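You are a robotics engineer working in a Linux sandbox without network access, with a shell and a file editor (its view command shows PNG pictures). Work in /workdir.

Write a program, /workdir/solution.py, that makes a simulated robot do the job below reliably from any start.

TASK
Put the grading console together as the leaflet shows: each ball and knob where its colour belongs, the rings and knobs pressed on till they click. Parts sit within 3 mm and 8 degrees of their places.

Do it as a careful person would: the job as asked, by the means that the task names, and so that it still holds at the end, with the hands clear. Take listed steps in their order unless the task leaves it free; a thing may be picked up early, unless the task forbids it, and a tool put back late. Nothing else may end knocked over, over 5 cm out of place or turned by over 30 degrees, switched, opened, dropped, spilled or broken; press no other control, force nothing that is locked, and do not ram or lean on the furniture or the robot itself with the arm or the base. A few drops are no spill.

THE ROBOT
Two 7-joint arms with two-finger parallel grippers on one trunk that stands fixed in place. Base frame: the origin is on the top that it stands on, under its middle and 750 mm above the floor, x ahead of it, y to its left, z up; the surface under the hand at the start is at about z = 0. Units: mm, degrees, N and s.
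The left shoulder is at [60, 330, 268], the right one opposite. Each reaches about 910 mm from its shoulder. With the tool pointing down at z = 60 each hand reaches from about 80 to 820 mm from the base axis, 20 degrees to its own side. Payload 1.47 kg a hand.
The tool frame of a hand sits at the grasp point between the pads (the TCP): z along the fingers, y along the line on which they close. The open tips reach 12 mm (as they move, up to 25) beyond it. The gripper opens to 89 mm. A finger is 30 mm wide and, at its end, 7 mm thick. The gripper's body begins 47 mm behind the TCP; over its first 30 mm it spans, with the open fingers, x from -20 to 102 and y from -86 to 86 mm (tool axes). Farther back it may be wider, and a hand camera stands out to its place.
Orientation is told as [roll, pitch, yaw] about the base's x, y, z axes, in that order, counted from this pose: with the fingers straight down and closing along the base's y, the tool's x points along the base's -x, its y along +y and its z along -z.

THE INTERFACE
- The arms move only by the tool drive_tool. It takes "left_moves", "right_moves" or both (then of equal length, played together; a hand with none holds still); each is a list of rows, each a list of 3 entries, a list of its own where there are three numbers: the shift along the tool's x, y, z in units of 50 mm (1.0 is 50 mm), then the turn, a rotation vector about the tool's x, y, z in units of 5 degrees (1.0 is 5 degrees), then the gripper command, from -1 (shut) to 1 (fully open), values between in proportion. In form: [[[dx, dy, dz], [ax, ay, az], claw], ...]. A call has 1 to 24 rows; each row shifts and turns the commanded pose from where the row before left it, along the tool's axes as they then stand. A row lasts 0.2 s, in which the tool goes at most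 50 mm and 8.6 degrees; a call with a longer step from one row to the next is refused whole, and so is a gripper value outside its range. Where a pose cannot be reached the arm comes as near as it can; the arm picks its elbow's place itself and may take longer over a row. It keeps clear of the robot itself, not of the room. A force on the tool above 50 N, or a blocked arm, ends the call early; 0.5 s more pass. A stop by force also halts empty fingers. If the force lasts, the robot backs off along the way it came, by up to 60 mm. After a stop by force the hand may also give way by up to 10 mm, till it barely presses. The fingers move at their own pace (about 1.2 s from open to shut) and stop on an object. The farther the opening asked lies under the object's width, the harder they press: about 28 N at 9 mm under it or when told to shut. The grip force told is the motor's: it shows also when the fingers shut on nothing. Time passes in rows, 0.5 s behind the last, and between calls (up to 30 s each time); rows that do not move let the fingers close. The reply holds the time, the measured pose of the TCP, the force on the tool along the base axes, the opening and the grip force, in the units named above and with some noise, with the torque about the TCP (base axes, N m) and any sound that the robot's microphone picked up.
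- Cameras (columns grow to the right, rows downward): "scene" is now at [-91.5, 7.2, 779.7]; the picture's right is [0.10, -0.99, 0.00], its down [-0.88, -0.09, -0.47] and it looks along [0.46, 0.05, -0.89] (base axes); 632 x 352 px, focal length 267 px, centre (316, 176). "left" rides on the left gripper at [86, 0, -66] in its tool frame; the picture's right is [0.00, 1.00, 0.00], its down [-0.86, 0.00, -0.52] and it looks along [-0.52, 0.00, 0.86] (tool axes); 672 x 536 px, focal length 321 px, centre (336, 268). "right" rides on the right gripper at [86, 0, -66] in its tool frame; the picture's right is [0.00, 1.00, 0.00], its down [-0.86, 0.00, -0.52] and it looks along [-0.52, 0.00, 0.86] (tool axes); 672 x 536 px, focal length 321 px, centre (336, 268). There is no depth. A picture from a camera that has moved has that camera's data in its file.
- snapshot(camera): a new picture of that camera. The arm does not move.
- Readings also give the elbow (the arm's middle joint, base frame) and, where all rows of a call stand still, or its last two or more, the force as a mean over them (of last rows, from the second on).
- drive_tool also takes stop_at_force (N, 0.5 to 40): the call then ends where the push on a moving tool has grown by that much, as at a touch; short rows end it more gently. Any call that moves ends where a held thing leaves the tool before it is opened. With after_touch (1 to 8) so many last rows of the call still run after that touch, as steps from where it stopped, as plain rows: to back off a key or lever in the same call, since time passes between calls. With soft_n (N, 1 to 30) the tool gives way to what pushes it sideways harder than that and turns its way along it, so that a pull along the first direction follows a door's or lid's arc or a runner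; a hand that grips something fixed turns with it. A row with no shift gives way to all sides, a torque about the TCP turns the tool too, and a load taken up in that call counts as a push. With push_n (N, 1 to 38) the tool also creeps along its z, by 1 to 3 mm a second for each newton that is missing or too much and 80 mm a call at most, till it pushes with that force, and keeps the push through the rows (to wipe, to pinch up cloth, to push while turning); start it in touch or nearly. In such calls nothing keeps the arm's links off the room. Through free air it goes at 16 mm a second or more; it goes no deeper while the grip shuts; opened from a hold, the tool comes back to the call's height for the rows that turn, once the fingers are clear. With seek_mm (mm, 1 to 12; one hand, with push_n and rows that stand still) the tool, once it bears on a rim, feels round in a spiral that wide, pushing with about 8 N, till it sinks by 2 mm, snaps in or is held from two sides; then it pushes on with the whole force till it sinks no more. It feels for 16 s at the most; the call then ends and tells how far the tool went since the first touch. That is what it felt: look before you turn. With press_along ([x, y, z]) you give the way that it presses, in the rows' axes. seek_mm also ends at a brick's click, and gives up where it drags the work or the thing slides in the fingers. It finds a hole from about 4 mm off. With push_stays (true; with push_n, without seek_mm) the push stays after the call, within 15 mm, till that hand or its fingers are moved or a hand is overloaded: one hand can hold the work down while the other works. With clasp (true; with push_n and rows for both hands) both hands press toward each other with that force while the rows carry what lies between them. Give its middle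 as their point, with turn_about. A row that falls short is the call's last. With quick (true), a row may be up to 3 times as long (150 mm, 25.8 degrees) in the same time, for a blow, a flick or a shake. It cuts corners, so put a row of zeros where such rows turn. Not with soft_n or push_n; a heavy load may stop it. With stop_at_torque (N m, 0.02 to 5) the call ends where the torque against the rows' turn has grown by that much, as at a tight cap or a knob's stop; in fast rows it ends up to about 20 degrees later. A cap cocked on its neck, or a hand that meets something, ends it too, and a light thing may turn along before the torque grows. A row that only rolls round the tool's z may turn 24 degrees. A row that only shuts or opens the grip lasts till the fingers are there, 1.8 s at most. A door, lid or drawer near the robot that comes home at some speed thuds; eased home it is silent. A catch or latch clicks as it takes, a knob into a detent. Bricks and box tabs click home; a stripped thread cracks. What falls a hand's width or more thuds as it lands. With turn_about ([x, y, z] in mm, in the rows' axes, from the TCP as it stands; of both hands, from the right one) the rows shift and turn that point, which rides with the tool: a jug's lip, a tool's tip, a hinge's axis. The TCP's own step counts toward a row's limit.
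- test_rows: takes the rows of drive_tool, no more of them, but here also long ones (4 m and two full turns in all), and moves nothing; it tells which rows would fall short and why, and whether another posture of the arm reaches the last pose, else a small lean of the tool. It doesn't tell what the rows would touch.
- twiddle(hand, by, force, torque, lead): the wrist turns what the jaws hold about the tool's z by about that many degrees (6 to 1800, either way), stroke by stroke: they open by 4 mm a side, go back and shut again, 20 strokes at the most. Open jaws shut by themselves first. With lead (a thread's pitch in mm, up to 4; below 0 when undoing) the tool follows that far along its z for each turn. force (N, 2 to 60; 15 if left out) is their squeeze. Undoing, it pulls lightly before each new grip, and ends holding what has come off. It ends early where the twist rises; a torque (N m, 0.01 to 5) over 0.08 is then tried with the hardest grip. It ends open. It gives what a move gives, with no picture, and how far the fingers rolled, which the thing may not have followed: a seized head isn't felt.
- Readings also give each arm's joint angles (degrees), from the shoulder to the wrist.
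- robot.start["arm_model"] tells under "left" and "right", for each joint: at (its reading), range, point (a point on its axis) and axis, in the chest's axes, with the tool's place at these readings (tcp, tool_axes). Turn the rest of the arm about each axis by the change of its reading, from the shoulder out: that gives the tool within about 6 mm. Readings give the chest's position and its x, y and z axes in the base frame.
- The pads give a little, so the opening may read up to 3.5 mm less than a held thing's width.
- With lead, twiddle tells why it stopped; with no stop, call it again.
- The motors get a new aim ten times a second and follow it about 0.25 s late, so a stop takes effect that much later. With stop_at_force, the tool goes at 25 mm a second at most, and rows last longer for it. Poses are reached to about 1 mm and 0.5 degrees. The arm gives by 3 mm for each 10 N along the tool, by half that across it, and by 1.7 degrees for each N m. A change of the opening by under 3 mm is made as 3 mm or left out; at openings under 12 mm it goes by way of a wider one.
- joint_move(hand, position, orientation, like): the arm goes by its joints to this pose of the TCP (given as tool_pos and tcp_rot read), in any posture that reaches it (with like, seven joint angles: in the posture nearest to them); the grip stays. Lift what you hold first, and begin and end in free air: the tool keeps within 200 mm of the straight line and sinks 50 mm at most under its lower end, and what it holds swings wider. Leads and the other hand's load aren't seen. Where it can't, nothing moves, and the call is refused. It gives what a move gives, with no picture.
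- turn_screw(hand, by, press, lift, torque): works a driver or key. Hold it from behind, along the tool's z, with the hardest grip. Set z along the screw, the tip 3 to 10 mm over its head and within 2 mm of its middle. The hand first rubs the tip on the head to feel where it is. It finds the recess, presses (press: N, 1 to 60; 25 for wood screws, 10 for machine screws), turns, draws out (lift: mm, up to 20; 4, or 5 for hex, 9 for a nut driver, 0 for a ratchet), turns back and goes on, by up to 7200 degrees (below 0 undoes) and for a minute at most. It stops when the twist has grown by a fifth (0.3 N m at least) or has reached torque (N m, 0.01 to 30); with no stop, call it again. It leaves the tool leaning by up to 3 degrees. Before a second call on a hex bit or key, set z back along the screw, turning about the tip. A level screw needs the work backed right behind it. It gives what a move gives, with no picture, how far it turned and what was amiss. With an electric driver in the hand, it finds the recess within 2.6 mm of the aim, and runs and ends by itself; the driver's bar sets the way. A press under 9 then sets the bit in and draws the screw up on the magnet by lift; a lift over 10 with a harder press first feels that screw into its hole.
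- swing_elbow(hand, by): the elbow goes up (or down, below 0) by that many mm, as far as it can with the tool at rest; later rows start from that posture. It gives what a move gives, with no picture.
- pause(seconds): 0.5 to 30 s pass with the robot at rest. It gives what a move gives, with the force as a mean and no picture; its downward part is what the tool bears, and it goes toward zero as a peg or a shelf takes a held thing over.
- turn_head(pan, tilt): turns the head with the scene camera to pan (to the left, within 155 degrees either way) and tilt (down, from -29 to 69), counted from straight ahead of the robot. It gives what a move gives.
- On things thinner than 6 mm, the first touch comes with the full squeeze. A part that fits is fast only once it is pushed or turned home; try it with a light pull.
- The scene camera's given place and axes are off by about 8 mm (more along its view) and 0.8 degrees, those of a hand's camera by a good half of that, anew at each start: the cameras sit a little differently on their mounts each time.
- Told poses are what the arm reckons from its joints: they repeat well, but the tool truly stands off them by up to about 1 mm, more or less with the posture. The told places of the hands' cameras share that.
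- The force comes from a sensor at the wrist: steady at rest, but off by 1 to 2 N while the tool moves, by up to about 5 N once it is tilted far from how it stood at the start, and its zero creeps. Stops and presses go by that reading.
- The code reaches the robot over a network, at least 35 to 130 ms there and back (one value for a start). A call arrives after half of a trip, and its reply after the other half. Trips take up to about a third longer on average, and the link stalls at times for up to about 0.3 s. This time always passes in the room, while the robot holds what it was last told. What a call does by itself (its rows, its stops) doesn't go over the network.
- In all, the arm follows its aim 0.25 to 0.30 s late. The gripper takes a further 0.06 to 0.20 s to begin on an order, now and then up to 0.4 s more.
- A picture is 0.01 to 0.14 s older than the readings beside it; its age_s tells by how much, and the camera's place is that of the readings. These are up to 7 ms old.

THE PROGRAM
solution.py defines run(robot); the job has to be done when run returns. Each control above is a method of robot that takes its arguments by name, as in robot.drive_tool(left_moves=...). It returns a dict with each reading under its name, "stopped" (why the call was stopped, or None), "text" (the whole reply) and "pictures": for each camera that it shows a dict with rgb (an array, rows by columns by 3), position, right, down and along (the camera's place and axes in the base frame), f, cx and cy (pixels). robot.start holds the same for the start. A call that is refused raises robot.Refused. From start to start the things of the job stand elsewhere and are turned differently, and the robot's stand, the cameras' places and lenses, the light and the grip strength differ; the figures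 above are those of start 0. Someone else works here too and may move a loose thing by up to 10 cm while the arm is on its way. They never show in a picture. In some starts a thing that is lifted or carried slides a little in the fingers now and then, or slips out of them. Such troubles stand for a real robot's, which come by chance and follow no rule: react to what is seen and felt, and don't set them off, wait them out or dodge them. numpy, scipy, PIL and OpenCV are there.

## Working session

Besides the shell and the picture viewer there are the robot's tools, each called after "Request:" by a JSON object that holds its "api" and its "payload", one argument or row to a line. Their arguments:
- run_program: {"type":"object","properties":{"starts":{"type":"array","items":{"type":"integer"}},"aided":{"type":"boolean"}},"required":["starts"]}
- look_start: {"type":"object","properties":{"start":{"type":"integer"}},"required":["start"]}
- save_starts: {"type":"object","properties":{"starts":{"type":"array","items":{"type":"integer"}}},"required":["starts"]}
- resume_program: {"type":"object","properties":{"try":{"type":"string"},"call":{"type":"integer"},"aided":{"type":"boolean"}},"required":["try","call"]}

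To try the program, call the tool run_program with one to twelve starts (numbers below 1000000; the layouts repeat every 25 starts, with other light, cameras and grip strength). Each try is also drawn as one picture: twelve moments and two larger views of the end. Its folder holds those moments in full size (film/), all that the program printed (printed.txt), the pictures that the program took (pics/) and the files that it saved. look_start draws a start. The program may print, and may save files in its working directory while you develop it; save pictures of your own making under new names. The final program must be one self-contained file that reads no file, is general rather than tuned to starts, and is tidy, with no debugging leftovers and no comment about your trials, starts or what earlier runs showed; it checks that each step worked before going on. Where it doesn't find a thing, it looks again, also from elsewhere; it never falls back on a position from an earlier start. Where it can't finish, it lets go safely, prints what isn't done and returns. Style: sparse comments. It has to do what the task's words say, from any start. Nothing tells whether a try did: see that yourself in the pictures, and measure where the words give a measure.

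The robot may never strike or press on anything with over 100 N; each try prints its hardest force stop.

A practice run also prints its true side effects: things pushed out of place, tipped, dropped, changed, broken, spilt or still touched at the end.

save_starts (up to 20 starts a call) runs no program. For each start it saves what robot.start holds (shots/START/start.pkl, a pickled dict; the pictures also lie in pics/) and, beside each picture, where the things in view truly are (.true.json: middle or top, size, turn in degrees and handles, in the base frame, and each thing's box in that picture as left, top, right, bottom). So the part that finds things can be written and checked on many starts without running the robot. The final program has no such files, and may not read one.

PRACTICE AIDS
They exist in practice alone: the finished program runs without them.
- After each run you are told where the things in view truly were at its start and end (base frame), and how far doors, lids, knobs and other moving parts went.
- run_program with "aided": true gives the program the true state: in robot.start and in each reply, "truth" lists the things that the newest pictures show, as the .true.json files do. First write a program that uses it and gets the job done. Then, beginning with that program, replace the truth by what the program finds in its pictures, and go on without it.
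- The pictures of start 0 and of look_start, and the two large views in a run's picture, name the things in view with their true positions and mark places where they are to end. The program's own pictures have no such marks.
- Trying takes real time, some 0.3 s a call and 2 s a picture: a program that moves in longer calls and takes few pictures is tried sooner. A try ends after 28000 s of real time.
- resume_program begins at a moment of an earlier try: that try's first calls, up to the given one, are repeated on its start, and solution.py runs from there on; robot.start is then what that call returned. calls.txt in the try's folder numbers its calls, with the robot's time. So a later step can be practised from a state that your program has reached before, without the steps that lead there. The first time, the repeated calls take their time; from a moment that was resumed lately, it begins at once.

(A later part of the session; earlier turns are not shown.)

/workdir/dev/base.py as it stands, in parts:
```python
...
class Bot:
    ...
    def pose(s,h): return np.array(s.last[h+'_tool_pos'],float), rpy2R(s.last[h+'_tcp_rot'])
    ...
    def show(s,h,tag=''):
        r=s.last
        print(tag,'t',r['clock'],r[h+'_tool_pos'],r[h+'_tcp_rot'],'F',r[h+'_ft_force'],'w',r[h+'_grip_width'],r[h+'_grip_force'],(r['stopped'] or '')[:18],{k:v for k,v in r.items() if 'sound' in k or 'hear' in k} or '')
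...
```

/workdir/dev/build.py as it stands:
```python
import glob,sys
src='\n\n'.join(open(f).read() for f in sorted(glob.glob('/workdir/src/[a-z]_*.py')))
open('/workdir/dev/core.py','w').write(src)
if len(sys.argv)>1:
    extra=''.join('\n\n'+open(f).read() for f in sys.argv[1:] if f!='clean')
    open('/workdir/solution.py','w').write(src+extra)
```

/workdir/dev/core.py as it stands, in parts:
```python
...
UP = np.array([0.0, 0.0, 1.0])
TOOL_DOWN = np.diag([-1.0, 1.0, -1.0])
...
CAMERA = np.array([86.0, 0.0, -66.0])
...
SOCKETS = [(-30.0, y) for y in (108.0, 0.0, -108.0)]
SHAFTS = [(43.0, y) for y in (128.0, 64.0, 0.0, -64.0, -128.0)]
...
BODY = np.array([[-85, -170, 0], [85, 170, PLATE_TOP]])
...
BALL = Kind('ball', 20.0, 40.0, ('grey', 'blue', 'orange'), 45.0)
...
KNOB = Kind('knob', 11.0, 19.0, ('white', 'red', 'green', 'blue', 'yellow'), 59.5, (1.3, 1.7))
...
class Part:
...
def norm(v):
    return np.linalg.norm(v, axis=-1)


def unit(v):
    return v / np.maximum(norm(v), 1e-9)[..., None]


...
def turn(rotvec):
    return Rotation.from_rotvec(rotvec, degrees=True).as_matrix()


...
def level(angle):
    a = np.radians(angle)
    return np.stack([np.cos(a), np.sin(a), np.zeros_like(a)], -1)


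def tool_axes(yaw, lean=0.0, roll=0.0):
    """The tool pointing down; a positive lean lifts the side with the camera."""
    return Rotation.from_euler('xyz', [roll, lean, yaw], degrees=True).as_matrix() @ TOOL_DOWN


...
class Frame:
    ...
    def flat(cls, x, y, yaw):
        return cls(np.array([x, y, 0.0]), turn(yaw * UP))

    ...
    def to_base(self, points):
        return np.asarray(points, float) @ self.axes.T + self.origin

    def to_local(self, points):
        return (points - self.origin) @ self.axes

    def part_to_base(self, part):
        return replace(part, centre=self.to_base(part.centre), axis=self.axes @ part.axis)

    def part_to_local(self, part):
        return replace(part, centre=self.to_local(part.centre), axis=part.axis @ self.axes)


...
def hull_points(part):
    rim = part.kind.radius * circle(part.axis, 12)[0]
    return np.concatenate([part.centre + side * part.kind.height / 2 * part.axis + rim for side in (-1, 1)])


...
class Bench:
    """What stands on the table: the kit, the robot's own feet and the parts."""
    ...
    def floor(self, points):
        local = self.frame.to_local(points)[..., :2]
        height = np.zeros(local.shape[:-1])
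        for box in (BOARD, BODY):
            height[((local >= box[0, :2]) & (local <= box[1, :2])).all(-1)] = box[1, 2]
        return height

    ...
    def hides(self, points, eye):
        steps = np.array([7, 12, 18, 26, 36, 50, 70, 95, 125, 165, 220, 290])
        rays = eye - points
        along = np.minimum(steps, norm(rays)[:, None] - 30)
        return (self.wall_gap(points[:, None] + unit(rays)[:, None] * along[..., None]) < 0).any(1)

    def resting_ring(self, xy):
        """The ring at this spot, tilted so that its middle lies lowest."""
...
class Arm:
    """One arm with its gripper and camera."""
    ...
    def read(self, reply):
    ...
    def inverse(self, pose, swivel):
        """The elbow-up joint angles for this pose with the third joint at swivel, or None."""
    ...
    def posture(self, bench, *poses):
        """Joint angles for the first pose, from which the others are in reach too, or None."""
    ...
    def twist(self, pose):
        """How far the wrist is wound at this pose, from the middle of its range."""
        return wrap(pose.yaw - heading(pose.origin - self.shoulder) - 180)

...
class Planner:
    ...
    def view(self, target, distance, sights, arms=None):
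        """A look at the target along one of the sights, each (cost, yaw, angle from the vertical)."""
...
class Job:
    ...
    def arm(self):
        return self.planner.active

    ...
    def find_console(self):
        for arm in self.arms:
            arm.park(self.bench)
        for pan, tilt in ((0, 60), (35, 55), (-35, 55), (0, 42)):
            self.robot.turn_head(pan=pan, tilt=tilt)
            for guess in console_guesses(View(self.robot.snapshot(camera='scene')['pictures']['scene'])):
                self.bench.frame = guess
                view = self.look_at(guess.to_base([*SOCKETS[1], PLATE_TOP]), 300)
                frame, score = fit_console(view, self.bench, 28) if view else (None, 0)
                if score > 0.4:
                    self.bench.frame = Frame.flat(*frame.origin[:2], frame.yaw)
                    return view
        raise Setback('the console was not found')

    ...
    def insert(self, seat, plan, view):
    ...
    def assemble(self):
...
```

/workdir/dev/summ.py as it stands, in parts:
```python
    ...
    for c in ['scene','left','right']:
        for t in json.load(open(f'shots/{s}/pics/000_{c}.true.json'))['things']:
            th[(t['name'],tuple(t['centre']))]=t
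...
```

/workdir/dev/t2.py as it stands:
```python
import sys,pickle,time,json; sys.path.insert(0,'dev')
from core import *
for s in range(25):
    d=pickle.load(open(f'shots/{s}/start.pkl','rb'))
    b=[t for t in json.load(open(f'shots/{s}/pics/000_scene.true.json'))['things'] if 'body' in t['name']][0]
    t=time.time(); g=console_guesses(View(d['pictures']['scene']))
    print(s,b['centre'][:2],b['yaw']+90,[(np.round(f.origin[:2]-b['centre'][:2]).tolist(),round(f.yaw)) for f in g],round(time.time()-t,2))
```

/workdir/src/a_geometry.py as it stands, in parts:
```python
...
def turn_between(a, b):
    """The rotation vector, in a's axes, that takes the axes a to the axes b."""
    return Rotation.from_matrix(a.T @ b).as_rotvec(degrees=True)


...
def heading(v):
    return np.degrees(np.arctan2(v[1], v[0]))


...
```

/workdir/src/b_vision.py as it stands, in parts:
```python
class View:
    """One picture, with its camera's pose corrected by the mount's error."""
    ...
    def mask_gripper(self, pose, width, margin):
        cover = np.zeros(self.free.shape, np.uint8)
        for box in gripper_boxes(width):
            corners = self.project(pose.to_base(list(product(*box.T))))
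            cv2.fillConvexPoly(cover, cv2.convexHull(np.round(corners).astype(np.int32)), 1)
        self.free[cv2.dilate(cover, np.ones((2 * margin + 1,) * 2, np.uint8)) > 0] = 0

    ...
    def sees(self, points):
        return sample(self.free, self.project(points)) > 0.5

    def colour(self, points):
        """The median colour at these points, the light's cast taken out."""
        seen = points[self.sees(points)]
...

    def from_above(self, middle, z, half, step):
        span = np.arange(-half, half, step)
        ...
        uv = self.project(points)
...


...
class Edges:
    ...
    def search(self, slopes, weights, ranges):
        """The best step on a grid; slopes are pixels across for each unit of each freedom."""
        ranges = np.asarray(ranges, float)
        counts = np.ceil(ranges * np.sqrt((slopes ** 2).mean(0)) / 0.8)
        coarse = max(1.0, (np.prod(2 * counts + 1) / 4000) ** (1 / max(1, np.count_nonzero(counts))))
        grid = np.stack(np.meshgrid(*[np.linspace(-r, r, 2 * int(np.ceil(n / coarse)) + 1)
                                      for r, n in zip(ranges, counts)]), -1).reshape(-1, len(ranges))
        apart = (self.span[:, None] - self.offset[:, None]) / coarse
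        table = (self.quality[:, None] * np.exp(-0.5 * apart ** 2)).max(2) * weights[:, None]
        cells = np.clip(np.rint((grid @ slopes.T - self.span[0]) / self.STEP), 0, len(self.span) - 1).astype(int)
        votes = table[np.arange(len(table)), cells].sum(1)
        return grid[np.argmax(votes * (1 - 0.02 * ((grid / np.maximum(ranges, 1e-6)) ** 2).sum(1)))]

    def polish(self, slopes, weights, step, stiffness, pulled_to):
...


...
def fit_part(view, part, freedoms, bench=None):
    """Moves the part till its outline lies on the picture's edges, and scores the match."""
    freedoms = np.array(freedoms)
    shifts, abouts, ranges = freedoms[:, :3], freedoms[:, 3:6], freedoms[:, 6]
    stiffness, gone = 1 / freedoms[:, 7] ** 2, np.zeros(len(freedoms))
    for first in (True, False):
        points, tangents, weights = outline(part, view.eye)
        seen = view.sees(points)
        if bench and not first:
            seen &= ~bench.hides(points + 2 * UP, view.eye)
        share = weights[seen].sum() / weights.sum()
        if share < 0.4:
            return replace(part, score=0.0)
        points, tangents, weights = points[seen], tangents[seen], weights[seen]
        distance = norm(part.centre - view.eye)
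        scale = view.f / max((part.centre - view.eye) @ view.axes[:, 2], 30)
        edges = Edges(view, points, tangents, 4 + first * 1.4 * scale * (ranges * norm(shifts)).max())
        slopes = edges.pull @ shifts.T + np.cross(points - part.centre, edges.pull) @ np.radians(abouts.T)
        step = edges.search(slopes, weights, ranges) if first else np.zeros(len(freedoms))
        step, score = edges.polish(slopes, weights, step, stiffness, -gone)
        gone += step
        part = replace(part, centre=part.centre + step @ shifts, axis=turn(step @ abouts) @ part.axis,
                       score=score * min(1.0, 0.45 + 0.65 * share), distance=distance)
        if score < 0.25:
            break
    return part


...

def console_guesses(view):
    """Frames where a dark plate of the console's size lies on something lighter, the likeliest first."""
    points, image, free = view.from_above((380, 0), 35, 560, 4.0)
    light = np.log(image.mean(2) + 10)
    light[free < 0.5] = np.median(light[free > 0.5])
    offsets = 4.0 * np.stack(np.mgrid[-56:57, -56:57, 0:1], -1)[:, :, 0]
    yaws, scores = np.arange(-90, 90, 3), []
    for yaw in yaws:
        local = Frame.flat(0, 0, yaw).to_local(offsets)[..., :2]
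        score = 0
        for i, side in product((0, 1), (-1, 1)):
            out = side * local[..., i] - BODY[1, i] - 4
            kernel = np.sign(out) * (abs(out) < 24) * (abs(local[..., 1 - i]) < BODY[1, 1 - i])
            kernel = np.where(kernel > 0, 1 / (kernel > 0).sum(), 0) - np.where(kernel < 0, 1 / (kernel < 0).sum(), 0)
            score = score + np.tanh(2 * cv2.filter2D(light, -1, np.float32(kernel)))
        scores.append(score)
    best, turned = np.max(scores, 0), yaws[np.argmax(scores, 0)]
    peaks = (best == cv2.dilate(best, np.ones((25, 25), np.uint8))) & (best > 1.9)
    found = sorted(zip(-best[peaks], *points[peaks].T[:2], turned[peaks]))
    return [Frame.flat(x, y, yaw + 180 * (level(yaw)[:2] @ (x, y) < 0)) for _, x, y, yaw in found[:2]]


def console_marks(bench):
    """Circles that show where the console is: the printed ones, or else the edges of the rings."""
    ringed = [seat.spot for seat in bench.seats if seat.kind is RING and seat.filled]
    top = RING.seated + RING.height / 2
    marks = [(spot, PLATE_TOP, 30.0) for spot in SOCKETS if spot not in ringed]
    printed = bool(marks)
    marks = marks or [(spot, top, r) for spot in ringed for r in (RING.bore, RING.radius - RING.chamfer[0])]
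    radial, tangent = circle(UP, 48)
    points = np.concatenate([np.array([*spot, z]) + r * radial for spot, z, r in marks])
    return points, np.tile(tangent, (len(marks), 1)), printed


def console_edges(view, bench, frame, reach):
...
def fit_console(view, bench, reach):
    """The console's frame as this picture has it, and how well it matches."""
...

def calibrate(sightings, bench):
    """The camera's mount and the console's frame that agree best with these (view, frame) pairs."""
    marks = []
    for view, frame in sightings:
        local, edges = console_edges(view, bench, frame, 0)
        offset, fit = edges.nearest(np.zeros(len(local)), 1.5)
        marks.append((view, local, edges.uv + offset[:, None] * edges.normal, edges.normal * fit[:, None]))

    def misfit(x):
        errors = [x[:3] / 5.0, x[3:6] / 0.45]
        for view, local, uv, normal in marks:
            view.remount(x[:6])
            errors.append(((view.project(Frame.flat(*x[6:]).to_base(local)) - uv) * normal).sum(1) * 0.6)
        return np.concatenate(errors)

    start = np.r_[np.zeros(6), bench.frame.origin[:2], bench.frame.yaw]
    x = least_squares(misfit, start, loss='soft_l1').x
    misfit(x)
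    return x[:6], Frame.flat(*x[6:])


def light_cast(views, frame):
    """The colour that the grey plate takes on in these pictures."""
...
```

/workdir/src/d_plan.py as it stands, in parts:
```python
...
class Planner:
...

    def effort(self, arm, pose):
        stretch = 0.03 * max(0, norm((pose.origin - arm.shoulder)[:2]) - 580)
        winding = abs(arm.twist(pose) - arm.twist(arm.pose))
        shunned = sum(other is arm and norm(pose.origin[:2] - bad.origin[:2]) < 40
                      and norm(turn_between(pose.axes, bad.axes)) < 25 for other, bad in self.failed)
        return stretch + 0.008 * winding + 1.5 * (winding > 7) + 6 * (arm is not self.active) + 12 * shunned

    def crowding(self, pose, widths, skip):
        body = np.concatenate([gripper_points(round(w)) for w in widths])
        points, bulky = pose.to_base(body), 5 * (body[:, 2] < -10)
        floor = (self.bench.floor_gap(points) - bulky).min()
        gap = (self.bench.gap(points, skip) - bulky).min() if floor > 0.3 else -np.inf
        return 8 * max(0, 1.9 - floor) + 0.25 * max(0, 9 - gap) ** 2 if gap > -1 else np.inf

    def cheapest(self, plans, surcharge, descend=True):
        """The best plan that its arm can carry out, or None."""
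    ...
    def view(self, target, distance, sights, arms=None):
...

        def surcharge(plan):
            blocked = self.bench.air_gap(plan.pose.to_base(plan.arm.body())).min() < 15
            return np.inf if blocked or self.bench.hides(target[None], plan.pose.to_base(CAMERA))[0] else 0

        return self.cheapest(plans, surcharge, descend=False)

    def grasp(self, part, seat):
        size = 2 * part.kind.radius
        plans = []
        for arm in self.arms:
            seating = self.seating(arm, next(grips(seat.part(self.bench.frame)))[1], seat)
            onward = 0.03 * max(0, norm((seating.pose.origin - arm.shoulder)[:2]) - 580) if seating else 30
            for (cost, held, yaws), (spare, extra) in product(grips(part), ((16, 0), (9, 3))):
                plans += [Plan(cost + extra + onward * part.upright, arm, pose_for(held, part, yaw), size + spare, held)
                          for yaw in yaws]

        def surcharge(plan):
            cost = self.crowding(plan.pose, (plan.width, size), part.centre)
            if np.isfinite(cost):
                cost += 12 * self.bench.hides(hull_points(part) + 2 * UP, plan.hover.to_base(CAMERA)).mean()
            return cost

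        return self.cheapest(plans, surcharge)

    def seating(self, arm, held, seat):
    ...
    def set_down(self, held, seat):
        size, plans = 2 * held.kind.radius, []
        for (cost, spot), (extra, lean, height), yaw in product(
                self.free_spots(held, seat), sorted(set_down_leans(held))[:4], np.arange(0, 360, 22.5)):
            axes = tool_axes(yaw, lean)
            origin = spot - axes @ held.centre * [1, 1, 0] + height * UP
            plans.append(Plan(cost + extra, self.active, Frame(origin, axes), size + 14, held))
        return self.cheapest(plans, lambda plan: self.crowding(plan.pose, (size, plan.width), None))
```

```bash
cd /workdir; python3 - <<'EOF'
s=open('src/b_vision.py').read()
old=s[s.index("def console_guesses("):s.index("def console_marks(")]
new='''def console_guesses(view):
    """Frames where a dark plate of the console's size lies on something lighter, the likeliest first."""
    points, image, free = view.from_above((350, 0), 35, 520, 5.0)
    light = np.log(image.mean(2) + 10)
    light[free < 0.5] = np.median(light[free > 0.5])
    offsets = 5.0 * np.stack(np.mgrid[-45:46, -45:46, 0:1], -1)[:, :, 0]
    yaws, scores = np.arange(-90, 90, 5), []
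    for yaw in yaws:
        local = Frame.flat(0, 0, yaw).to_local(offsets)
        score = 0
        for (i, silhouette), side in product(((0, 98), (1, 173)), (-1, 1)):
            out, beside = side * local[..., i] - silhouette, abs(local[..., 1 - i]) < BODY[1, 1 - i]
            outer, inner = (beside & (abs(out - middle) < 12) for middle in (12, -12))
            score = score + np.tanh(2 * cv2.filter2D(light, -1, np.float32(outer / outer.sum() - inner / inner.sum())))
        scores.append(score * (norm(points[..., :2]) < 680))
    best, turned = np.max(scores, 0), yaws[np.argmax(scores, 0)]
    peaks = (best == cv2.dilate(best, np.ones((21, 21), np.uint8))) & (best > 1.7)
    found = sorted(zip(-best[peaks], *points[peaks].T[:2], turned[peaks]))
    return [Frame.flat(x, y, yaw + 180 * (level(yaw)[:2] @ (x, y) < 0)) for _, x, y, yaw in found[:2]]


'''
s=s.replace(old,new)
old=s[s.index("    for first in (True, False):\n        local, edges = console_edges"):s.index("def calibrate(")]
new='''    for span in [reach] + [reach / 4] * (reach > 10) + [0]:
        local, edges = console_edges(view, bench, frame, span)
        if edges is None:
            return frame, 0.0
        slopes = np.c_[edges.pull, np.radians(np.cross(local @ frame.axes.T, edges.pull)[:, 2])]
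        weights = np.ones(len(local))
        step = edges.search(slopes, weights, span * np.array([1, 1, 0.3, 0.2]))
        step, score = edges.polish(slopes, weights, step, stiffness, -gone)
        gone += step
        frame = Frame(frame.origin + step[:3], turn(step[3] * UP) @ frame.axes)
    return frame, score


'''
s=s.replace(old,new)
open('src/b_vision.py','w').write(s)
s=open('src/e_job.py').read()
s=s.replace("self.bench, 28)","self.bench, 40)")
open('src/e_job.py','w').write(s)
EOF
python3 dev/build.py; OMP_NUM_THREADS=1 OPENBLAS_NUM_THREADS=1 python3 dev/t2.py | cut -c1-90 | paste - - ; cat > dev/t3.py <<'EOF'
import sys,pickle,time,json,itertools; sys.path.insert(0,'dev')
from core import *
def load(d,n,mount=np.zeros(6)):
    r=pickle.load(open(f'runs/{d}/{n}.pkl','rb')); h=list(r['pictures'])[0]; st=r['state']
    v=View(r['pictures'][h],mount); v.tool=Frame(np.array(st[h+'_tool_pos']),tool_axes(*st[h+'_tcp_rot'][::-1])); v.w=st[h+'_grip_width']
    v.mask_gripper(v.tool,v.w,1 if mount.any() else 18)
    return v
if __name__=='__main__':
    print(np.round(pickle.load(open('dev/x004.pkl','rb'))[:6],2))
    b=Bench([(60,330,268),(60,-330,268)]); rng=np.random.default_rng(0)
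    for i in range(8):
        v=load('004_start0',f'v{i}'); out=[]; t=time.time()
        for k in range(6):
            b.frame=Frame.flat(360+rng.uniform(-30,30),-20+rng.uniform(-30,30),rng.uniform(-4,4)); f,s=fit_console(v,b,40); out.append((*np.round(f.origin).astype(int).tolist(),round(float(s),2)))
        print(i,np.round(v.eye),round(v.tool.yaw),out,round(time.time()-t,1))
    for c in [(0,1,2),(0,3,4),(1,3,5),(2,4,6),(0,5,7),(3,4,5),range(8)]:
        b.frame=Frame.flat(360,-20,0); vs=[load('004_start0',f'v{i}') for i in c]
        m,f=calibrate([(v,fit_console(v,b,14)[0]) for v in vs],b); print(c,np.round(m,2),np.round(f.origin,2),round(f.yaw,2),np.round(light_cast(vs,f),3))
EOF
python3 dev/t3.py
```

```text
0 [360.0, -20.0] 0.0 [([0.0, -5.0], 0), ([310.0, -70.0], 5)] 2.67	1 [360.0, -20.0] 0.0 [([-5.0, -25.0], 0), ([75.0, -100.0], -90)] 2.25
2 [360.0, -20.0] 0.0 [([-15.0, 15.0], 0), ([65.0, -60.0], -90)] 2.24	3 [360.0, 80.0] 0.0 [([0.0, 5.0], 0), ([170.0, -25.0], 0)] 2.23
4 [360.0, -220.0] 0.0 [([10.0, -25.0], 0), ([95.0, -105.0], -90)] 2.22	5 [360.0, -20.0] 0.0 [([0.0, 15.0], 0), ([85.0, -60.0], -90)] 2.26
6 [360.0, 80.0] 0.0 [([0.0, 0.0], 0), ([300.0, -230.0], 10)] 2.24	7 [360.0, -20.0] 0.0 [([-10.0, 0.0], 0), ([160.0, -35.0], 0)] 2.27
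8 [410.0, -184.0] 45.0 [([-25.0, 14.0], 45), ([220.0, 189.0], 40)] 2.19	9 [360.0, 80.0] 0.0 [([0.0, 0.0], 0), ([80.0, -75.0], 90)] 2.18
10 [310.0, 30.0] 0.0 [([-5.0, -10.0], 0), ([75.0, -85.0], -90)] 2.04	11 [360.0, -20.0] 0.0 [([5.0, 5.0], 0), ([125.0, -90.0], -100)] 2.09
12 [360.0, 180.0] 0.0 [([-20.0, -10.0], 0), ([150.0, -30.0], 0)] 2.22	13 [360.0, 80.0] 0.0 [([-5.0, -15.0], 0), ([285.0, -95.0], -10)] 2.26
14 [310.0, 30.0] 0.0 [([-5.0, 5.0], 0), ([165.0, -30.0], 0)] 2.26	15 [360.0, -20.0] 0.0 [([-5.0, 0.0], 0), ([75.0, -80.0], -90)] 2.33
16 [310.0, -20.0] 0.0 [([-15.0, -5.0], 0), ([65.0, -80.0], -90)] 2.34	17 [360.0, -20.0] 0.0 [([0.0, 0.0], 0), ([80.0, -75.0], -90)] 2.7
18 [360.0, -120.0] 0.0 [([-10.0, -5.0], 0), ([75.0, -85.0], -90)] 2.54	19 [360.0, -20.0] 0.0 [([-5.0, 0.0], 0), ([75.0, -75.0], -90)] 2.5
20 [360.0, 180.0] 0.0 [([-20.0, -20.0], 0), ([65.0, 50.0], 90)] 2.7	21 [360.0, 180.0] 0.0 [([15.0, 5.0], 0), ([140.0, -85.0], 85)] 2.79
22 [310.0, 30.0] 0.0 [([-10.0, -5.0], 0), ([70.0, -80.0], -90)] 2.54	23 [360.0, -20.0] 0.0 [([5.0, 5.0], 0), ([125.0, -90.0], -100)] 2.26
24 [360.0, -20.0] 0.0 [([-10.0, -10.0], 0), ([160.0, -45.0], 0)] 2.12	
[ 5.01  3.62  3.02  0.28 -0.27 -0.09]
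0 [314. -21. 226.] 0 [(357, -24, 1, 0.96), (316, 21, -5, 0.12), (357, -24, 1, 0.96), (357, -24, 1, 0.79), (357, -24, 1, 0.56), (357, -24, 1, 0.8)] 3.9
1 [390. -20. 266.] 0 [(357, -24, 2, 0.96), (357, -24, 2, 0.96), (357, -24, 2, 0.96), (357, -24, 2, 0.96), (357, -24, 2, 0.96), (357, -24, 2, 0.96)] 0.6
2 [332. -77. 229.] 50 [(361, -26, 2, 0.93), (361, -26, 2, 0.95), (361, -26, 2, 0.95), (361, -26, 2, 0.94), (361, -26, 2, 0.95), (361, -26, 2, 0.95)] 2.3
3 [361. -84. 231.] 100 [(365, -24, 2, 0.93), (365, -24, 2, 0.93), (365, -24, 2, 0.93), (365, -24, 2, 0.93), (369, -21, 0, 0.36), (365, -24, 1, 0.58)] 0.8
4 [333. -25. 229.] -50 [(354, -21, 1, 0.71), (354, -21, 1, 0.97), (354, -21, 1, 0.84), (354, -21, 1, 0.97), (354, -21, 1, 0.97), (354, -21, 1, 0.94)] 0.7
5 [ 283. -121.  176.] 0 [(356, -29, 1, 0.5), (356, -25, 1, 0.96), (318, 21, -1, 0.09), (356, -25, 1, 0.98), (356, -25, 0, 0.49), (356, -25, 1, 0.98)] 0.8
6 [283.  79. 176.] 0 [(356, -25, 1, 0.97), (363, -23, -7, 0.17), (356, -25, 1, 0.97), (356, -25, 1, 0.97), (356, -25, 1, 0.97), (356, -25, 1, 0.97)] 1.7
7 [229. -21. 162.] 0 [(356, -25, 0, 0.93), (356, -25, 0, 0.98), (356, -25, 0, 0.98), (356, -25, 0, 0.98), (356, -25, 0, 0.98), (350, -26, -2, 0.32)] 4.1
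(0, 1, 2) [ 4.05  2.96  2.75  0.08 -0.07 -0.17] [360.45 -20.58   0.  ] 0.14 [1.002 1.013 0.986]
(0, 3, 4) [ 5.1   3.58  2.94  0.25 -0.4   0.04] [360.31 -20.72   0.  ] -0.25 [1.007 1.011 0.981]
(1, 3, 5) [ 4.96  4.38  2.75  0.45 -0.31 -0.17] [360.16 -21.     0.  ] 0.07 [1.007 1.012 0.982]
(2, 4, 6) [ 4.83  2.9   2.88  0.13 -0.1  -0.13] [359.85 -20.36   0.  ] 0.07 [1.001 1.012 0.986]
(0, 5, 7) [ 3.62  4.52  2.93  0.57 -0.12 -0.15] [360.17 -21.75   0.  ] 0.06 [0.997 1.014 0.99 ]
(3, 4, 5) [ 4.1   4.32  2.89  0.41  0.08 -0.36] [359.71 -20.87   0.  ] 0.38 [1.007 1.011 0.982]
range(0, 8) [ 4.83  3.87  2.86  0.36 -0.22 -0.1 ] [360.1  -20.78   0.  ] -0.0 [1.004 1.013 0.984]
```

```bash
cd /workdir; python3 - <<'EOF'
s=open('src/b_vision.py').read()
s=s.replace("for span in [reach] + [reach / 4] * (reach > 10) + [0]:","for span in [reach / 3 ** i for i in range(3) if reach / 3 ** i > 3] + [0]:")
s=s.replace("span * np.array([1, 1, 0.3, 0.2]))","span * np.array([1, 1, 0.2, 0.12]))")
s=s.replace("/ 4000) **","/ 8000) **")
open('src/b_vision.py','w').write(s)
EOF
cat > dev/mock.py <<'EOF'
import os; os.environ['OMP_NUM_THREADS']=os.environ['OPENBLAS_NUM_THREADS']='1'
import sys,pickle,time,json; sys.path.insert(0,'dev')
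import core; from core import *
def truth(s):
    th={}
    for c in ['scene','left','right']:
        for t in json.load(open(f'shots/{s}/pics/000_{c}.true.json'))['things']: th[(t['name'],tuple(t['centre']))]=t
    th=list(th.values()); b=[t for t in th if 'body' in t['name']][0]
    bench=Bench([(60,330,268),(60,-330,268)]); bench.frame=Frame.flat(*b['centre'][:2],b['yaw']+90); parts=[]
    if s==16: th.append(dict(name='blue encoder knob',centre=[85,5,10],tilt=0,yaw=0))
    for t in th:
        n=t['name']; c=np.array(t['centre'],float)
        if 'ring' in n: p=bench.resting_ring(c[:2]); p.colour='silver'
        elif 'trackball' in n: p=Part(BALL,c,colour=n.split()[0])
        elif 'knob' in n:
            p=Part(KNOB,c,colour=n.split()[0])
            if t['tilt']>60: p.axis=level(t['yaw']+90.)
            else: p.centre[2]-=.5
        else: continue
        p.score=.8; p.distance=200; parts.append(p)
    return bench.frame,parts
class Mock:
    class Refused(Exception): pass
    def __init__(s,n):
        s.start=pickle.load(open(f'shots/{n}/start.pkl','rb')); s.st={k:v for k,v in s.start.items() if k.startswith(('left_','right_'))}; s.st['stopped']=None
        s.frame,s.parts=truth(n); s.arms={h:Arm(s,h) for h in('left','right')}; s.held=None; s.log=[]; s.t=0
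    def set(s,h,pose,q):
        s.st[h+'_tool_pos']=pose.origin; s.st[h+'_tcp_rot']=Rotation.from_matrix(pose.axes@TOOL_DOWN).as_euler('xyz',degrees=True); s.st[h+'_joint angles']=q; s.arms[h].read(s.st)
    def joint_move(s,hand,position,orientation,like):
        s.t+=1+abs(np.array(like)-s.arms[hand].joints).max()/50; s.log.append('j')
        s.set(hand,Frame(np.array(position),tool_axes(*orientation[::-1])),np.array(like)); return dict(s.st)
    def turn_head(s,**k): pass
    def pause(s,**k): return dict(s.st)
    def drive_tool(s,left_moves=None,right_moves=None,stop_at_force=None,**k):
        h='left' if left_moves else 'right'; a=s.arms[h]; p=a.pose; rows=left_moves or right_moves; s.t+=.5+.2*len(rows)
        for d,r,g in rows:
            assert norm(np.array(d))<=1 and norm(np.array(r))*5<=8.6 and -1<=g<=1
            p=Frame(p.to_base(np.array(d)*50),p.axes@turn(np.array(r)*5))
        q=a.inverse(p,a.joints[2])
        if q is None: print('   unreachable line',h,np.round(p.origin),round(p.yaw)); q=a.joints
        s.set(h,p,q); w=(g+1)/2*89
        if s.held and w>2*s.held.kind.radius:
            part=p.part_to_base(s.held); s.held=None
            if norm(s.frame.to_local(part.centre)[:2]-np.array(SOCKETS+SHAFTS)).min()>3:
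                z=JOB.bench.floor(part.centre)
                if part.axis[2]>.7: part.axis=UP.copy(); part.centre[2]=z+part.kind.height/2
                else: part.axis=unit(part.axis*[1,1,0]); part.centre[2]=z+11
                s.parts.append(part)
        elif not s.held:
            for part in s.parts:
                if norm(part.centre-p.to_base([0,0,20]))<18 and w<2*part.kind.radius: s.held=p.part_to_local(part); s.parts.remove(part); break
        s.st[h+'_grip_width']=2*s.held.kind.radius if s.held else w
        return dict(s.st,**({'heard':'snap'} if (stop_at_force or 0)>20 else {}))
    def snapshot(s,camera):
        s.log.append('p')
        if camera=='scene': return s.start
        p=s.arms[camera].pose; A=p.axes@np.array([[0,1,0],[-.856,0,-.517],[-.517,0,.856]]).T
        return {'pictures':{camera:dict(rgb=np.zeros((536,672,3),np.uint8),position=p.to_base(CAMERA),right=A[:,0],down=A[:,1],along=A[:,2],f=321,cx=336,cy=268)}}
for n in map(int,sys.argv[1:]):
    m=Mock(n); t0=time.time()
    core.console_guesses=lambda v:[m.frame]; core.fit_console=lambda v,b,r:(m.frame,1); core.calibrate=lambda s,b:(np.ones(6)*1e-3,m.frame); core.light_cast=lambda *a:np.ones(3)
    core.find_parts=lambda v,b:[replace(p,distance=norm(p.centre-v.eye),way_known=False) for p in m.parts if v.sees(hull_points(p)).mean()>.6 and norm(p.centre-v.eye)<480 and not b.hides(p.centre[None]+5*UP,v.eye)[0]]
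    core.fit_held=lambda v,t,h:h; core.fit_seated=lambda v,p:p; core.is_seated=lambda *a:True; core.fit_resting=lambda v,p,r,b:p
    core.bore_contrast=lambda v,p:.4*((v.eye-p.centre)@p.axis<0)
    JOB=Job(m); out=[]
    def fetch(self,seat,f=Job.fetch):
        f(self,seat); h=self.arm.held; c=self._c
        out.append(f"{seat.colour[:3]}{seat.kind.name[0]}:{self.arm.name[0]}{c.cost:.0f}"+(f"[x{h.centre[0]:.0f} z{h.centre[2]:.0f} s{np.degrees(np.arctan2(h.axis[0],-h.axis[2])):.0f} w{c.width:.0f} j{c.joints[2]:.0f}]" if c.cost>10.5 else ''))
    def line_up(self,seat,f=Job.line_up): r=f(self,seat); self._c=r[1]; return r
    def set_down(self,plan,f=Job.set_down): out.append(f"(down {plan.cost:.0f} {np.round(m.frame.to_local(plan.pose.origin)).astype(int).tolist()} l{np.degrees(np.arcsin(plan.pose.axes[2,0])):.0f})"); f(self,plan)
    JOB.fetch=fetch.__get__(JOB); JOB.line_up=line_up.__get__(JOB); JOB.set_down=set_down.__get__(JOB)
    JOB.assemble()
    print(n,f"done {sum(s.done for s in JOB.bench.seats)} jm {m.log.count('j')} pics {m.log.count('p')} T {m.t:.0f} cpu {time.time()-t0:.0f}",' '.join(out),flush=True)
EOF
python3 dev/build.py; timeout 500 python3 dev/mock.py 0 2
```

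```text
0 done 11 jm 46 pics 47 T 325 cpu 23 blub:r3 greb:r0 orab:l0 silr:l9 silr:l3 silr:r0 redk:r0 grek:l2 bluk:l0 yelk:l3 whik:l0
2 done 11 jm 56 pics 56 T 371 cpu 22 blub:l0 greb:l0 orab:l0 silr:l2 silr:l2 silr:r1 redk:l13[x-11 z15 s-30 w38 j0] (down 11 [-216, -220, 29] l0) redk:l0 grek:l0 bluk:l0 yelk:l0 whik:l9 (down 12 [-205, -31, 28] l62) whik:l0
```

```bash
cd /workdir; (timeout 550 python3 dev/mock.py 1 3 4 5 6 7 8 9 10 11 12 > /tmp/m1.txt 2>&1 &) ; timeout 550 python3 dev/mock.py 13 14 15 16 17 18 19 20 21 22 23 24 > /tmp/m2.txt 2>&1; sleep 5; cat /tmp/m1.txt /tmp/m2.txt | cut -c1-420
cat > dev/extra.py <<'EOF'
import pickle as _pk, time as _tm, traceback as _tb, copy as _cp, sys as _sys
_LOG, _LOOKS, _JOB = [], [], []
def _r(v, n=1): return np.round(np.asarray(v, float), n).tolist()
def _p(p): return f'{p.colour} {p.kind.name} {_r(p.centre)} {_r(p.axis, 2)} s{p.score:.2f}'
def _d(p): return dict(kind=p.kind.name, centre=p.centre.copy(), axis=p.axis.copy(), colour=p.colour, score=p.score, distance=p.distance)
def _log(*a): _LOG.append(' '.join(map(str, a)))
_print = print
def print(*a): _log('!!', *a); _print(f'[{_CALLS[0]}]', *a)
_CALLS = [0]
class _Spy:
    def __init__(s, robot): s._r = robot; s.start = robot.start; s.Refused = robot.Refused
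    def __getattr__(s, n):
        def f(**k):
            r = getattr(s._r, n)(**k); _CALLS[0] += 1
            h = k.get('hand') or ('left' if 'left_moves' in k else 'right' if 'right_moves' in k else None)
            if h:
                _log(f' {_CALLS[0]} t{r["clock"]} {n[:5]} {h[0]}', {a: b for a, b in k.items() if a in ('stop_at_force', 'seek_mm')} or '', r[h + '_tool_pos'], r[h + '_tcp_rot'], 'F', r[h + '_ft_force'], 'w', r[h + '_grip_width'],
                     _r(r[h + '_joint angles'], 0) if n == 'joint_move' else '', (r['stopped'] or '')[:110], r.get('heard', ''))
            return r
        return f
def _look(self, f=Arm.look):
    v = f(self); b = _JOB[0].bench; why = _sys._getframe(1).f_code.co_name
    if why == 'look_at': why = _sys._getframe(2).f_code.co_name
    _LOOKS.append(dict(call=_CALLS[0], arm=self.name, why=why, pose=(self.pose.origin, self.pose.axes), width=float(self.width), mount=self.mount, white=self.white,
                       frame=(*b.frame.origin[:2], b.frame.yaw), parts=[_d(p) for p in b.parts], filled=[s.filled for s in b.seats], held=self.held and _d(self.held)))
    _log(f' {_CALLS[0]} LOOK {why}'); return v
Arm.look = _look
def _wrap(name, show):
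    f = globals()[name]
    def g(*a):
        t = _tm.process_time(); r = f(*a); _log('   ', name, show(r, *a), f'{_tm.process_time() - t:.1f}s'); return r
    globals()[name] = g
_wrap('find_parts', lambda r, *a: ' | '.join(map(_p, r)))
_wrap('fit_held', lambda r, v, t, h: f'{_p(h)} -> {_p(r)}')
_wrap('fit_seated', lambda r, v, e: f'{_r(r.centre - e.centre)} {_p(r)}')
_wrap('fit_console', lambda r, v, b, s: f'{_r(r[0].origin - b.frame.origin, 2)} {r[0].yaw - b.frame.yaw:.2f} s{r[1]:.2f}')
_wrap('calibrate', lambda r, *a: f'{_r(r[0], 2)} {_r(r[1].origin, 2)} {r[1].yaw:.2f}')
_wrap('bore_contrast', lambda r, *a: f'{r:.3f}')
def _go(self, plan, f=Job.go):
    if plan: _log('  PLAN', _sys._getframe(1).f_code.co_name, plan.arm.name, f'cost {plan.cost:.1f}', _r(plan.pose.origin), _r(plan.joints, 0), plan.width, _p(plan.held) if plan.held else '')
    f(self, plan)
Job.go = _go
def _complete(self, seat, f=Job.complete): _log('====', seat); f(self, seat)
Job.complete = _complete
def _init(self, robot, f=Job.__init__): _JOB[:] = [self]; f(self, robot)
Job.__init__ = _init
def run(robot, f=run):
    t = _tm.time(), _tm.process_time()
    try: f(_Spy(robot))
    except Exception: _print(_tb.format_exc()[-1200:])
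    finally:
        open('log.txt', 'w').write('\n'.join(_LOG)); _pk.dump(_LOOKS, open('looks.pkl', 'wb'))
        _print(f'calls {_CALLS[0]} looks {len(_LOOKS)} seeks {sum("seek_mm" in l for l in _LOG)} real {_tm.time() - t[0]:.0f} cpu {_tm.process_time() - t[1]:.0f}')
EOF
python3 dev/build.py dev/extra.py
```

```text
1 done 11 jm 49 pics 52 T 342 cpu 35 blub:l0 greb:r0 orab:r2 silr:r0 silr:r0 silr:l3 redk:l37[x0 z24 s-60 w38 j0] (down 9 [-240, -131, 35] l-30) redk:l0 grek:l0 bluk:l2 yelk:l0 whik:l0
3 done 11 jm 44 pics 47 T 318 cpu 75 blub:r3 greb:r12[x4 z21 s-0 w56 j0] orab:l0 silr:l2 silr:l0 silr:r0 redk:r2 grek:l0 bluk:l2 yelk:l0 whik:l0
4 done 11 jm 48 pics 52 T 328 cpu 65 blub:r0 greb:r0 orab:r0 silr:r0 silr:r0 silr:r7 redk:r6 grek:r0 bluk:r10 (down 6 [19, -310, 42] l-10) bluk:r0 yelk:r6 whik:r2
5 done 11 jm 51 pics 52 T 339 cpu 25 blub:r0 greb:r2 orab:r0 silr:r0 silr:r0 silr:r0 redk:r0 grek:l9 (down 9 [15, 391, 28] l62) grek:l0 bluk:r0 yelk:r3 whik:l0
6 done 10 jm 225 pics 269 T 1393 cpu 193 blub:l0 greb:l6 orab:l6 silr:l12[x8 z20 s-15 w75 j0] silr:l0 silr:r0 redk:r30[x0 z17 s-90 w38 j0] (down 32 [-205, -40, 28] l0) redk:r30[x0 z17 s-90 w38 j0] (down 32 [-205, -40, 28] l0) redk:r30[x0 z17 s-90 w38 j0] (down 32 [-205, -40, 28] l0) redk:r30[x0 z17 s-90 w38 j0] (down 32 [-205, -40, 28] l0) redk:r30[x0 z17 s-90 w38 j0] (down 32 [-205, -40, 28] l0) redk:r30[x0 z17 s-90
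7 done 11 jm 51 pics 52 T 341 cpu 44 blub:l0 greb:l0 orab:r0 silr:r7 silr:r0 silr:r0 redk:r0 grek:r2 bluk:r12[x-8 z20 s-30 w38 j30] (down 6 [11, -270, 42] l-10) bluk:r0 yelk:r0 whik:r0
8 done 11 jm 45 pics 47 T 300 cpu 45 blub:r0 greb:r0 orab:r1 silr:r0 silr:r2 silr:r0 redk:r0 grek:r2 bluk:r0 yelk:r0 whik:r0
9 done 11 jm 42 pics 47 T 307 cpu 45 blub:r2 greb:l0 orab:l7 silr:l0 silr:l0 silr:l3 redk:l1 grek:l0 bluk:l2 yelk:l1 whik:l1
13 done 11 jm 52 pics 52 T 344 cpu 43 blub:l0 greb:l0 orab:l6 silr:l0 silr:l0 silr:r1 redk:r2 grek:r9 (down 9 [-21, -270, 39] l62) grek:r0 bluk:r0 yelk:r0 whik:r0
silver ring at y = -108 on the console: there is no clear way for the arm
silver ring at y = -108 on the console: there is no clear way for the arm
14 done 11 jm 47 pics 47 T 328 cpu 67 blub:r2 greb:l0 orab:r5 silr:r1 silr:r0 silr:r14[x-11 z20 s30 w75 j-30] redk:l1 grek:l0 bluk:l3 yelk:l1 whik:l0
15 done 11 jm 44 pics 47 T 318 cpu 39 blub:r1 greb:r3 orab:l0 silr:l0 silr:r0 silr:r1 redk:r3 grek:r3 bluk:r0 yelk:r6 whik:r1
16 done 11 jm 46 pics 47 T 331 cpu 99 blub:r0 greb:r3 orab:r0 silr:l10 silr:r7 silr:r0 redk:l1 grek:l0 bluk:l23[x4 z22 s-15 w38 j0] yelk:l4 whik:l0
17 done 11 jm 45 pics 47 T 318 cpu 36 blub:r0 greb:l0 orab:l3 silr:l0 silr:l2 silr:r0 redk:r12[x8 z23 s-30 w38 j0] grek:r2 bluk:l0 yelk:l0 whik:l1
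18 done 11 jm 54 pics 58 T 357 cpu 64 blub:r2 greb:r0 orab:r3 silr:r0 silr:r9 silr:r0 redk:r0 grek:r24[x-11 z17 s-45 w38 j0] (down 20 [-220, 274, 31] l-20) grek:r0 bluk:r0 yelk:r2 whik:r16[x0 z24 s-60 w38 j-30] (down 8 [86, -291, 46] l-30) whik:r0
19 done 11 jm 45 pics 47 T 314 cpu 56 blub:r0 greb:r0 orab:r3 silr:l0 silr:r1 silr:r13[x11 z20 s-30 w75 j0] redk:r3 grek:r0 bluk:l0 yelk:l2 whik:l0
```

```bash
cd /workdir; python3 - <<'EOF'
s=open('src/d_plan.py').read()
old=s[s.index("    def effort("):s.index("    def crowding(")]
new='''    @staticmethod
    def strain(arm, point):
        across = -np.sign(arm.shoulder[1]) * point[1]
        return 0.03 * max(0, norm((point - arm.shoulder)[:2]) - 580) + 0.02 * max(0, across - 80)

    def effort(self, arm, pose):
        winding = abs(arm.twist(pose) - arm.twist(arm.pose))
        shunned = sum(other is arm and norm(pose.origin[:2] - bad.origin[:2]) < 40
                      and norm(turn_between(pose.axes, bad.axes)) < 25 for other, bad in self.failed)
        return (self.strain(arm, pose.origin) + 0.008 * winding + 1.5 * (winding > 7)
                + 3 * (arm is not self.active) + 12 * shunned)

'''
s=s.replace(old,new)
s=s.replace("onward = 0.03 * max(0, norm((seating.pose.origin - arm.shoulder)[:2]) - 580) if seating else 30","onward = self.strain(arm, seating.pose.origin) if seating else 30")
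old=s[s.index("        return self.cheapest(plans, lambda plan: self.crowding(plan.pose, (size, plan.width), None))"):]
new='''
        def surcharge(plan):
            cost, part = self.crowding(plan.pose, (size, plan.width), None), plan.pose.part_to_base(held)
            if part.lying and np.isfinite(cost):
                regrip = Frame(part.centre + 18 * UP, tool_axes(heading(-part.axis)))
                if plan.arm.posture(self.bench, regrip) is None:
                    return np.inf
                cost += self.crowding(regrip, (plan.width,), None)
            return cost

        return self.cheapest(plans, surcharge)
'''
s=s.replace(old,new)
open('src/d_plan.py','w').write(s)
EOF
python3 dev/build.py dev/extra.py; (timeout 1500 python3 dev/mock.py 6 10 11 12 20 21 22 23 24 > /tmp/m1.txt 2>&1 &)
```

```text
(no output)
```

Request:
{"api": "run_program", "payload": {
  "starts": [0,2]
}}

```text
start 0: the program ran to its end; ended at 2627 s after 1230 calls; force stops 0; side effects: none; picture: runs/007_start0/film.png
truly, at the start (base frame, mm): blue trackball middle [299.0, 293.0, 31.0], turned -171.0 degrees; grey trackball middle [236.0, 190.0, 31.0], turned 89.0 degrees; orange trackball middle [503.0, 299.0, 31.0], turned -107.0 degrees; trackball ring middle [177.0, -285.0, 12.0], turned -141.0 degrees; trackball ring middle [269.0, -324.0, 17.0], turned 89.0 degrees; trackball ring middle [432.0, -313.0, 17.0], turned -24.0 degrees; red encoder knob middle [343.0, -248.0, 21.0], turned -164.0 degrees; green encoder knob middle [454.0, 277.0, 21.0], turned 5.0 degrees; blue encoder knob middle [246.0, -207.0, 21.0], turned 80.0 degrees; yellow encoder knob middle [183.0, 9.0, 10.0], turned -90.0 degrees; white encoder knob middle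 [224.0, -132.0, 21.0], turned -88.0 degrees; grading console body middle [360.0, -20.0, 36.0], turned -90.0 degrees; grading console kit board middle [455.0, -20.0, 8.0], turned -90.0 degrees; grading console leaflet middle [616.0, -20.0, 144.0], turned -90.0 degrees
truly, at the end (base frame, mm): blue trackball middle [395.0, 379.0, 20.0], turned -148.0 degrees; grey trackball middle [330.0, -20.0, 45.0], turned 73.0 degrees; orange trackball middle [331.0, -128.0, 45.0], turned -69.0 degrees; trackball ring middle [177.0, -285.0, 12.0], turned -141.0 degrees; trackball ring middle [269.0, -324.0, 17.0], turned 89.0 degrees; trackball ring middle [432.0, -313.0, 17.0], turned -24.0 degrees; red encoder knob middle [403.0, 108.0, 60.0], turned 122.0 degrees; green encoder knob middle [403.0, 44.0, 60.0], turned -177.0 degrees; blue encoder knob middle [403.0, -20.0, 60.0], turned 72.0 degrees; yellow encoder knob middle [403.0, -84.0, 60.0], turned 75.0 degrees; white encoder knob middle [403.0, -148.0, 60.0], turned 2.0 degrees
efused: it found no way there; nothing moved
[944] silver ring at y = -108 on the console: joint_move was refused: it found no way there; nothing moved
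[944] silver ring at y = -108 on the console: joint_move was refused: it found no way there; nothing moved
[944] silver ring at y = -108 on the console: joint_move was refused: it found no way there; nothing moved
[1180] silver ring at y = 0 on the console: joint_move was refused: it found no way there; nothing moved
[1180] silver ring at y = 0 on the console: joint_move was refused: it found no way there; nothing moved
[1180] silver ring at y = 0 on the console: joint_move was refused: it found no way there; nothing moved
[1180] silver ring at y = 0 on the console: joint_move was refused: it found no way there; nothing moved
[1180] silver ring at y = 0 on the console: joint_move was refused: it found no way there; nothing moved
[1180] silver ring at y = 0 on the console: joint_move was refused: it found no way there; nothing moved
[1180] silver ring at y = 0 on the console: joint_move was refused: it found no way there; nothing moved
[1180] silver ring at y = 0 on the console: joint_move was refused: it found no way there; nothing moved
[1180] silver ring at y = 0 on the console: joint_move was refused: it found no way there; nothing moved
[1180] silver ring at y = -108 on the console: joint_move was refused: it found no way there; nothing moved
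[1180] silver ring at y = -108 on the console: joint_move was refused: it found no way there; nothing moved
[1180] silver ring at y = -108 on the console: joint_move was refused: it found no way there; nothing moved
[1180] silver ring at y = -108 on the console: joint_move was refused: it found no way there; nothing moved
[1180] silver ring at y = -108 on the console: joint_move was refused: it found no way there; nothing moved
[1180] silver ring at y = -108 on the console: joint_move was refused: it found no way there; nothing moved
[1180] silver ring at y = -108 on the console: joint_move was refused: it found no way there; nothing moved
[1180] silver ring at y = -108 on the console: joint_move was refused: it found no way there; nothing moved
[1180] silver ring at y = -108 on the console: joint_move was refused: it found no way there; nothing moved
[1181] Not done: blue ball at y = 108 on the console; silver ring at y = 108 on the console; silver ring at y = 0 on the console; silver ring at y = -108 on the console
calls 1181 looks 248 seeks 0 real 7000 cpu 1061

start 2: the program ran to its end; ended at 4336 s after 1985 calls; force stops 0; side effects: tripod tipped; tripod was pushed out of place; tripod tilt was changed; picture: runs/007_start2/film.png
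truly, at the start (base frame, mm): blue trackball middle [434.0, 303.0, 31.0], turned -99.0 degrees; grey trackball middle [508.0, 317.0, 31.0], turned -141.0 degrees; orange trackball middle [490.0, 226.0, 31.0], turned -3.0 degrees; trackball ring middle [185.0, -224.0, 14.0], turned 54.0 degrees; trackball ring middle [360.0, -260.0, 17.0], turned -131.0 degrees; trackball ring middle [469.0, -370.0, 14.0], turned -12.0 degrees; red encoder knob middle [180.0, -301.0, 11.0], turned -87.0 degrees; green encoder knob middle [483.0, -6.0, 21.0], turned -29.0 degrees; blue encoder knob middle [151.0, -86.0, 10.0], turned -130.0 degrees; yellow encoder knob middle [237.0, -95.0, 21.0], turned -17.0 degrees; white encoder knob middle [164.0, -159.0, 11.0], turned 96.0 degrees; grading console body middle [360.0, -20.0, 36.0], turned -90.0 degrees; grading console leaflet middle [616.0, -20.0, 144.0], turned -90.0 degrees; grading console kit board middle [455.0, -20.0, 8.0], turned -90.0 degrees
truly, at the end (base frame, mm): blue trackball middle [330.0, 88.0, 45.0], turned -33.0 degrees; grey trackball middle [330.0, -20.0, 45.0], turned 53.0 degrees; orange trackball middle [136.0, 40.0, 20.0], turned -59.0 degrees; trackball ring middle [330.0, -20.0, 53.0], turned -166.0 degrees; trackball ring middle [330.0, 88.0, 53.0], turned -47.0 degrees; trackball ring middle [469.0, -370.0, 14.0], turned -12.0 degrees; red encoder knob middle [407.0, 88.0, 58.0], turned 90.0 degrees; green encoder knob middle [403.0, 44.0, 60.0], turned -29.0 degrees; blue encoder knob middle [403.0, -20.0, 60.0], turned -115.0 degrees; yellow encoder knob middle [403.0, -84.0, 60.0], turned -3.0 degrees; white encoder knob middle [403.0, -148.0, 60.0], turned 34.0 degrees
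 moved
[778] white knob at y = -128 on the console: there is no clear way for the arm
[779] white knob at y = -128 on the console: joint_move was refused: it found no way there; nothing moved
[779] white knob at y = -128 on the console: there is no clear way for the arm
[791] white knob at y = -128 on the console: no place was found to let go of it
[799] white knob at y = -128 on the console: it no longer lies as it did
[806] white knob at y = -128 on the console: the fingers did not close on it
[813] white knob at y = -128 on the console: the fingers did not close on it
[822] white knob at y = -128 on the console: the fingers did not close on it
[1276] silver ring at y = 0 on the console: it is not where it was
[1276] silver ring at y = 0 on the console: joint_move was refused: it found no way there; nothing moved
[1276] silver ring at y = 0 on the console: joint_move was refused: it found no way there; nothing moved
[1315] red knob at y = 128 on the console: it is not where it was
[1332] red knob at y = 128 on the console: it did not slide onto its seat
[1343] red knob at y = 128 on the console: it is not on its seat
[1359] red knob at y = 128 on the console: it is not where it was
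[1373] red knob at y = 128 on the console: it is not where it was
[1393] red knob at y = 128 on the console: the hand met something on its way down
[1423] red knob at y = 128 on the console: the hand could not be lined up with it
[1448] red knob at y = 128 on the console: the hand could not be lined up with it
[1459] red knob at y = 128 on the console: it is not where it was
[1780] red knob at y = 128 on the console: the hand could not be lined up with it
[1801] red knob at y = 128 on the console: the hand could not be lined up with it
[1824] red knob at y = 128 on the console: the hand could not be lined up with it
[1843] red knob at y = 128 on the console: the hand could not be lined up with it
[1867] red knob at y = 128 on the console: the hand could not be lined up with it
[1885] red knob at y = 128 on the console: the hand could not be lined up with it
[1908] red knob at y = 128 on the console: the hand could not be lined up with it
[1932] red knob at y = 128 on the console: the hand could not be lined up with it
[1964] red knob at y = 128 on the console: the hand could not be lined up with it
[1965] Not done: orange ball at y = -108 on the console; silver ring at y = -108 on the console; red knob at y = 128 on the console
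calls 1965 looks 496 seeks 3 real 11383 cpu 1727
```

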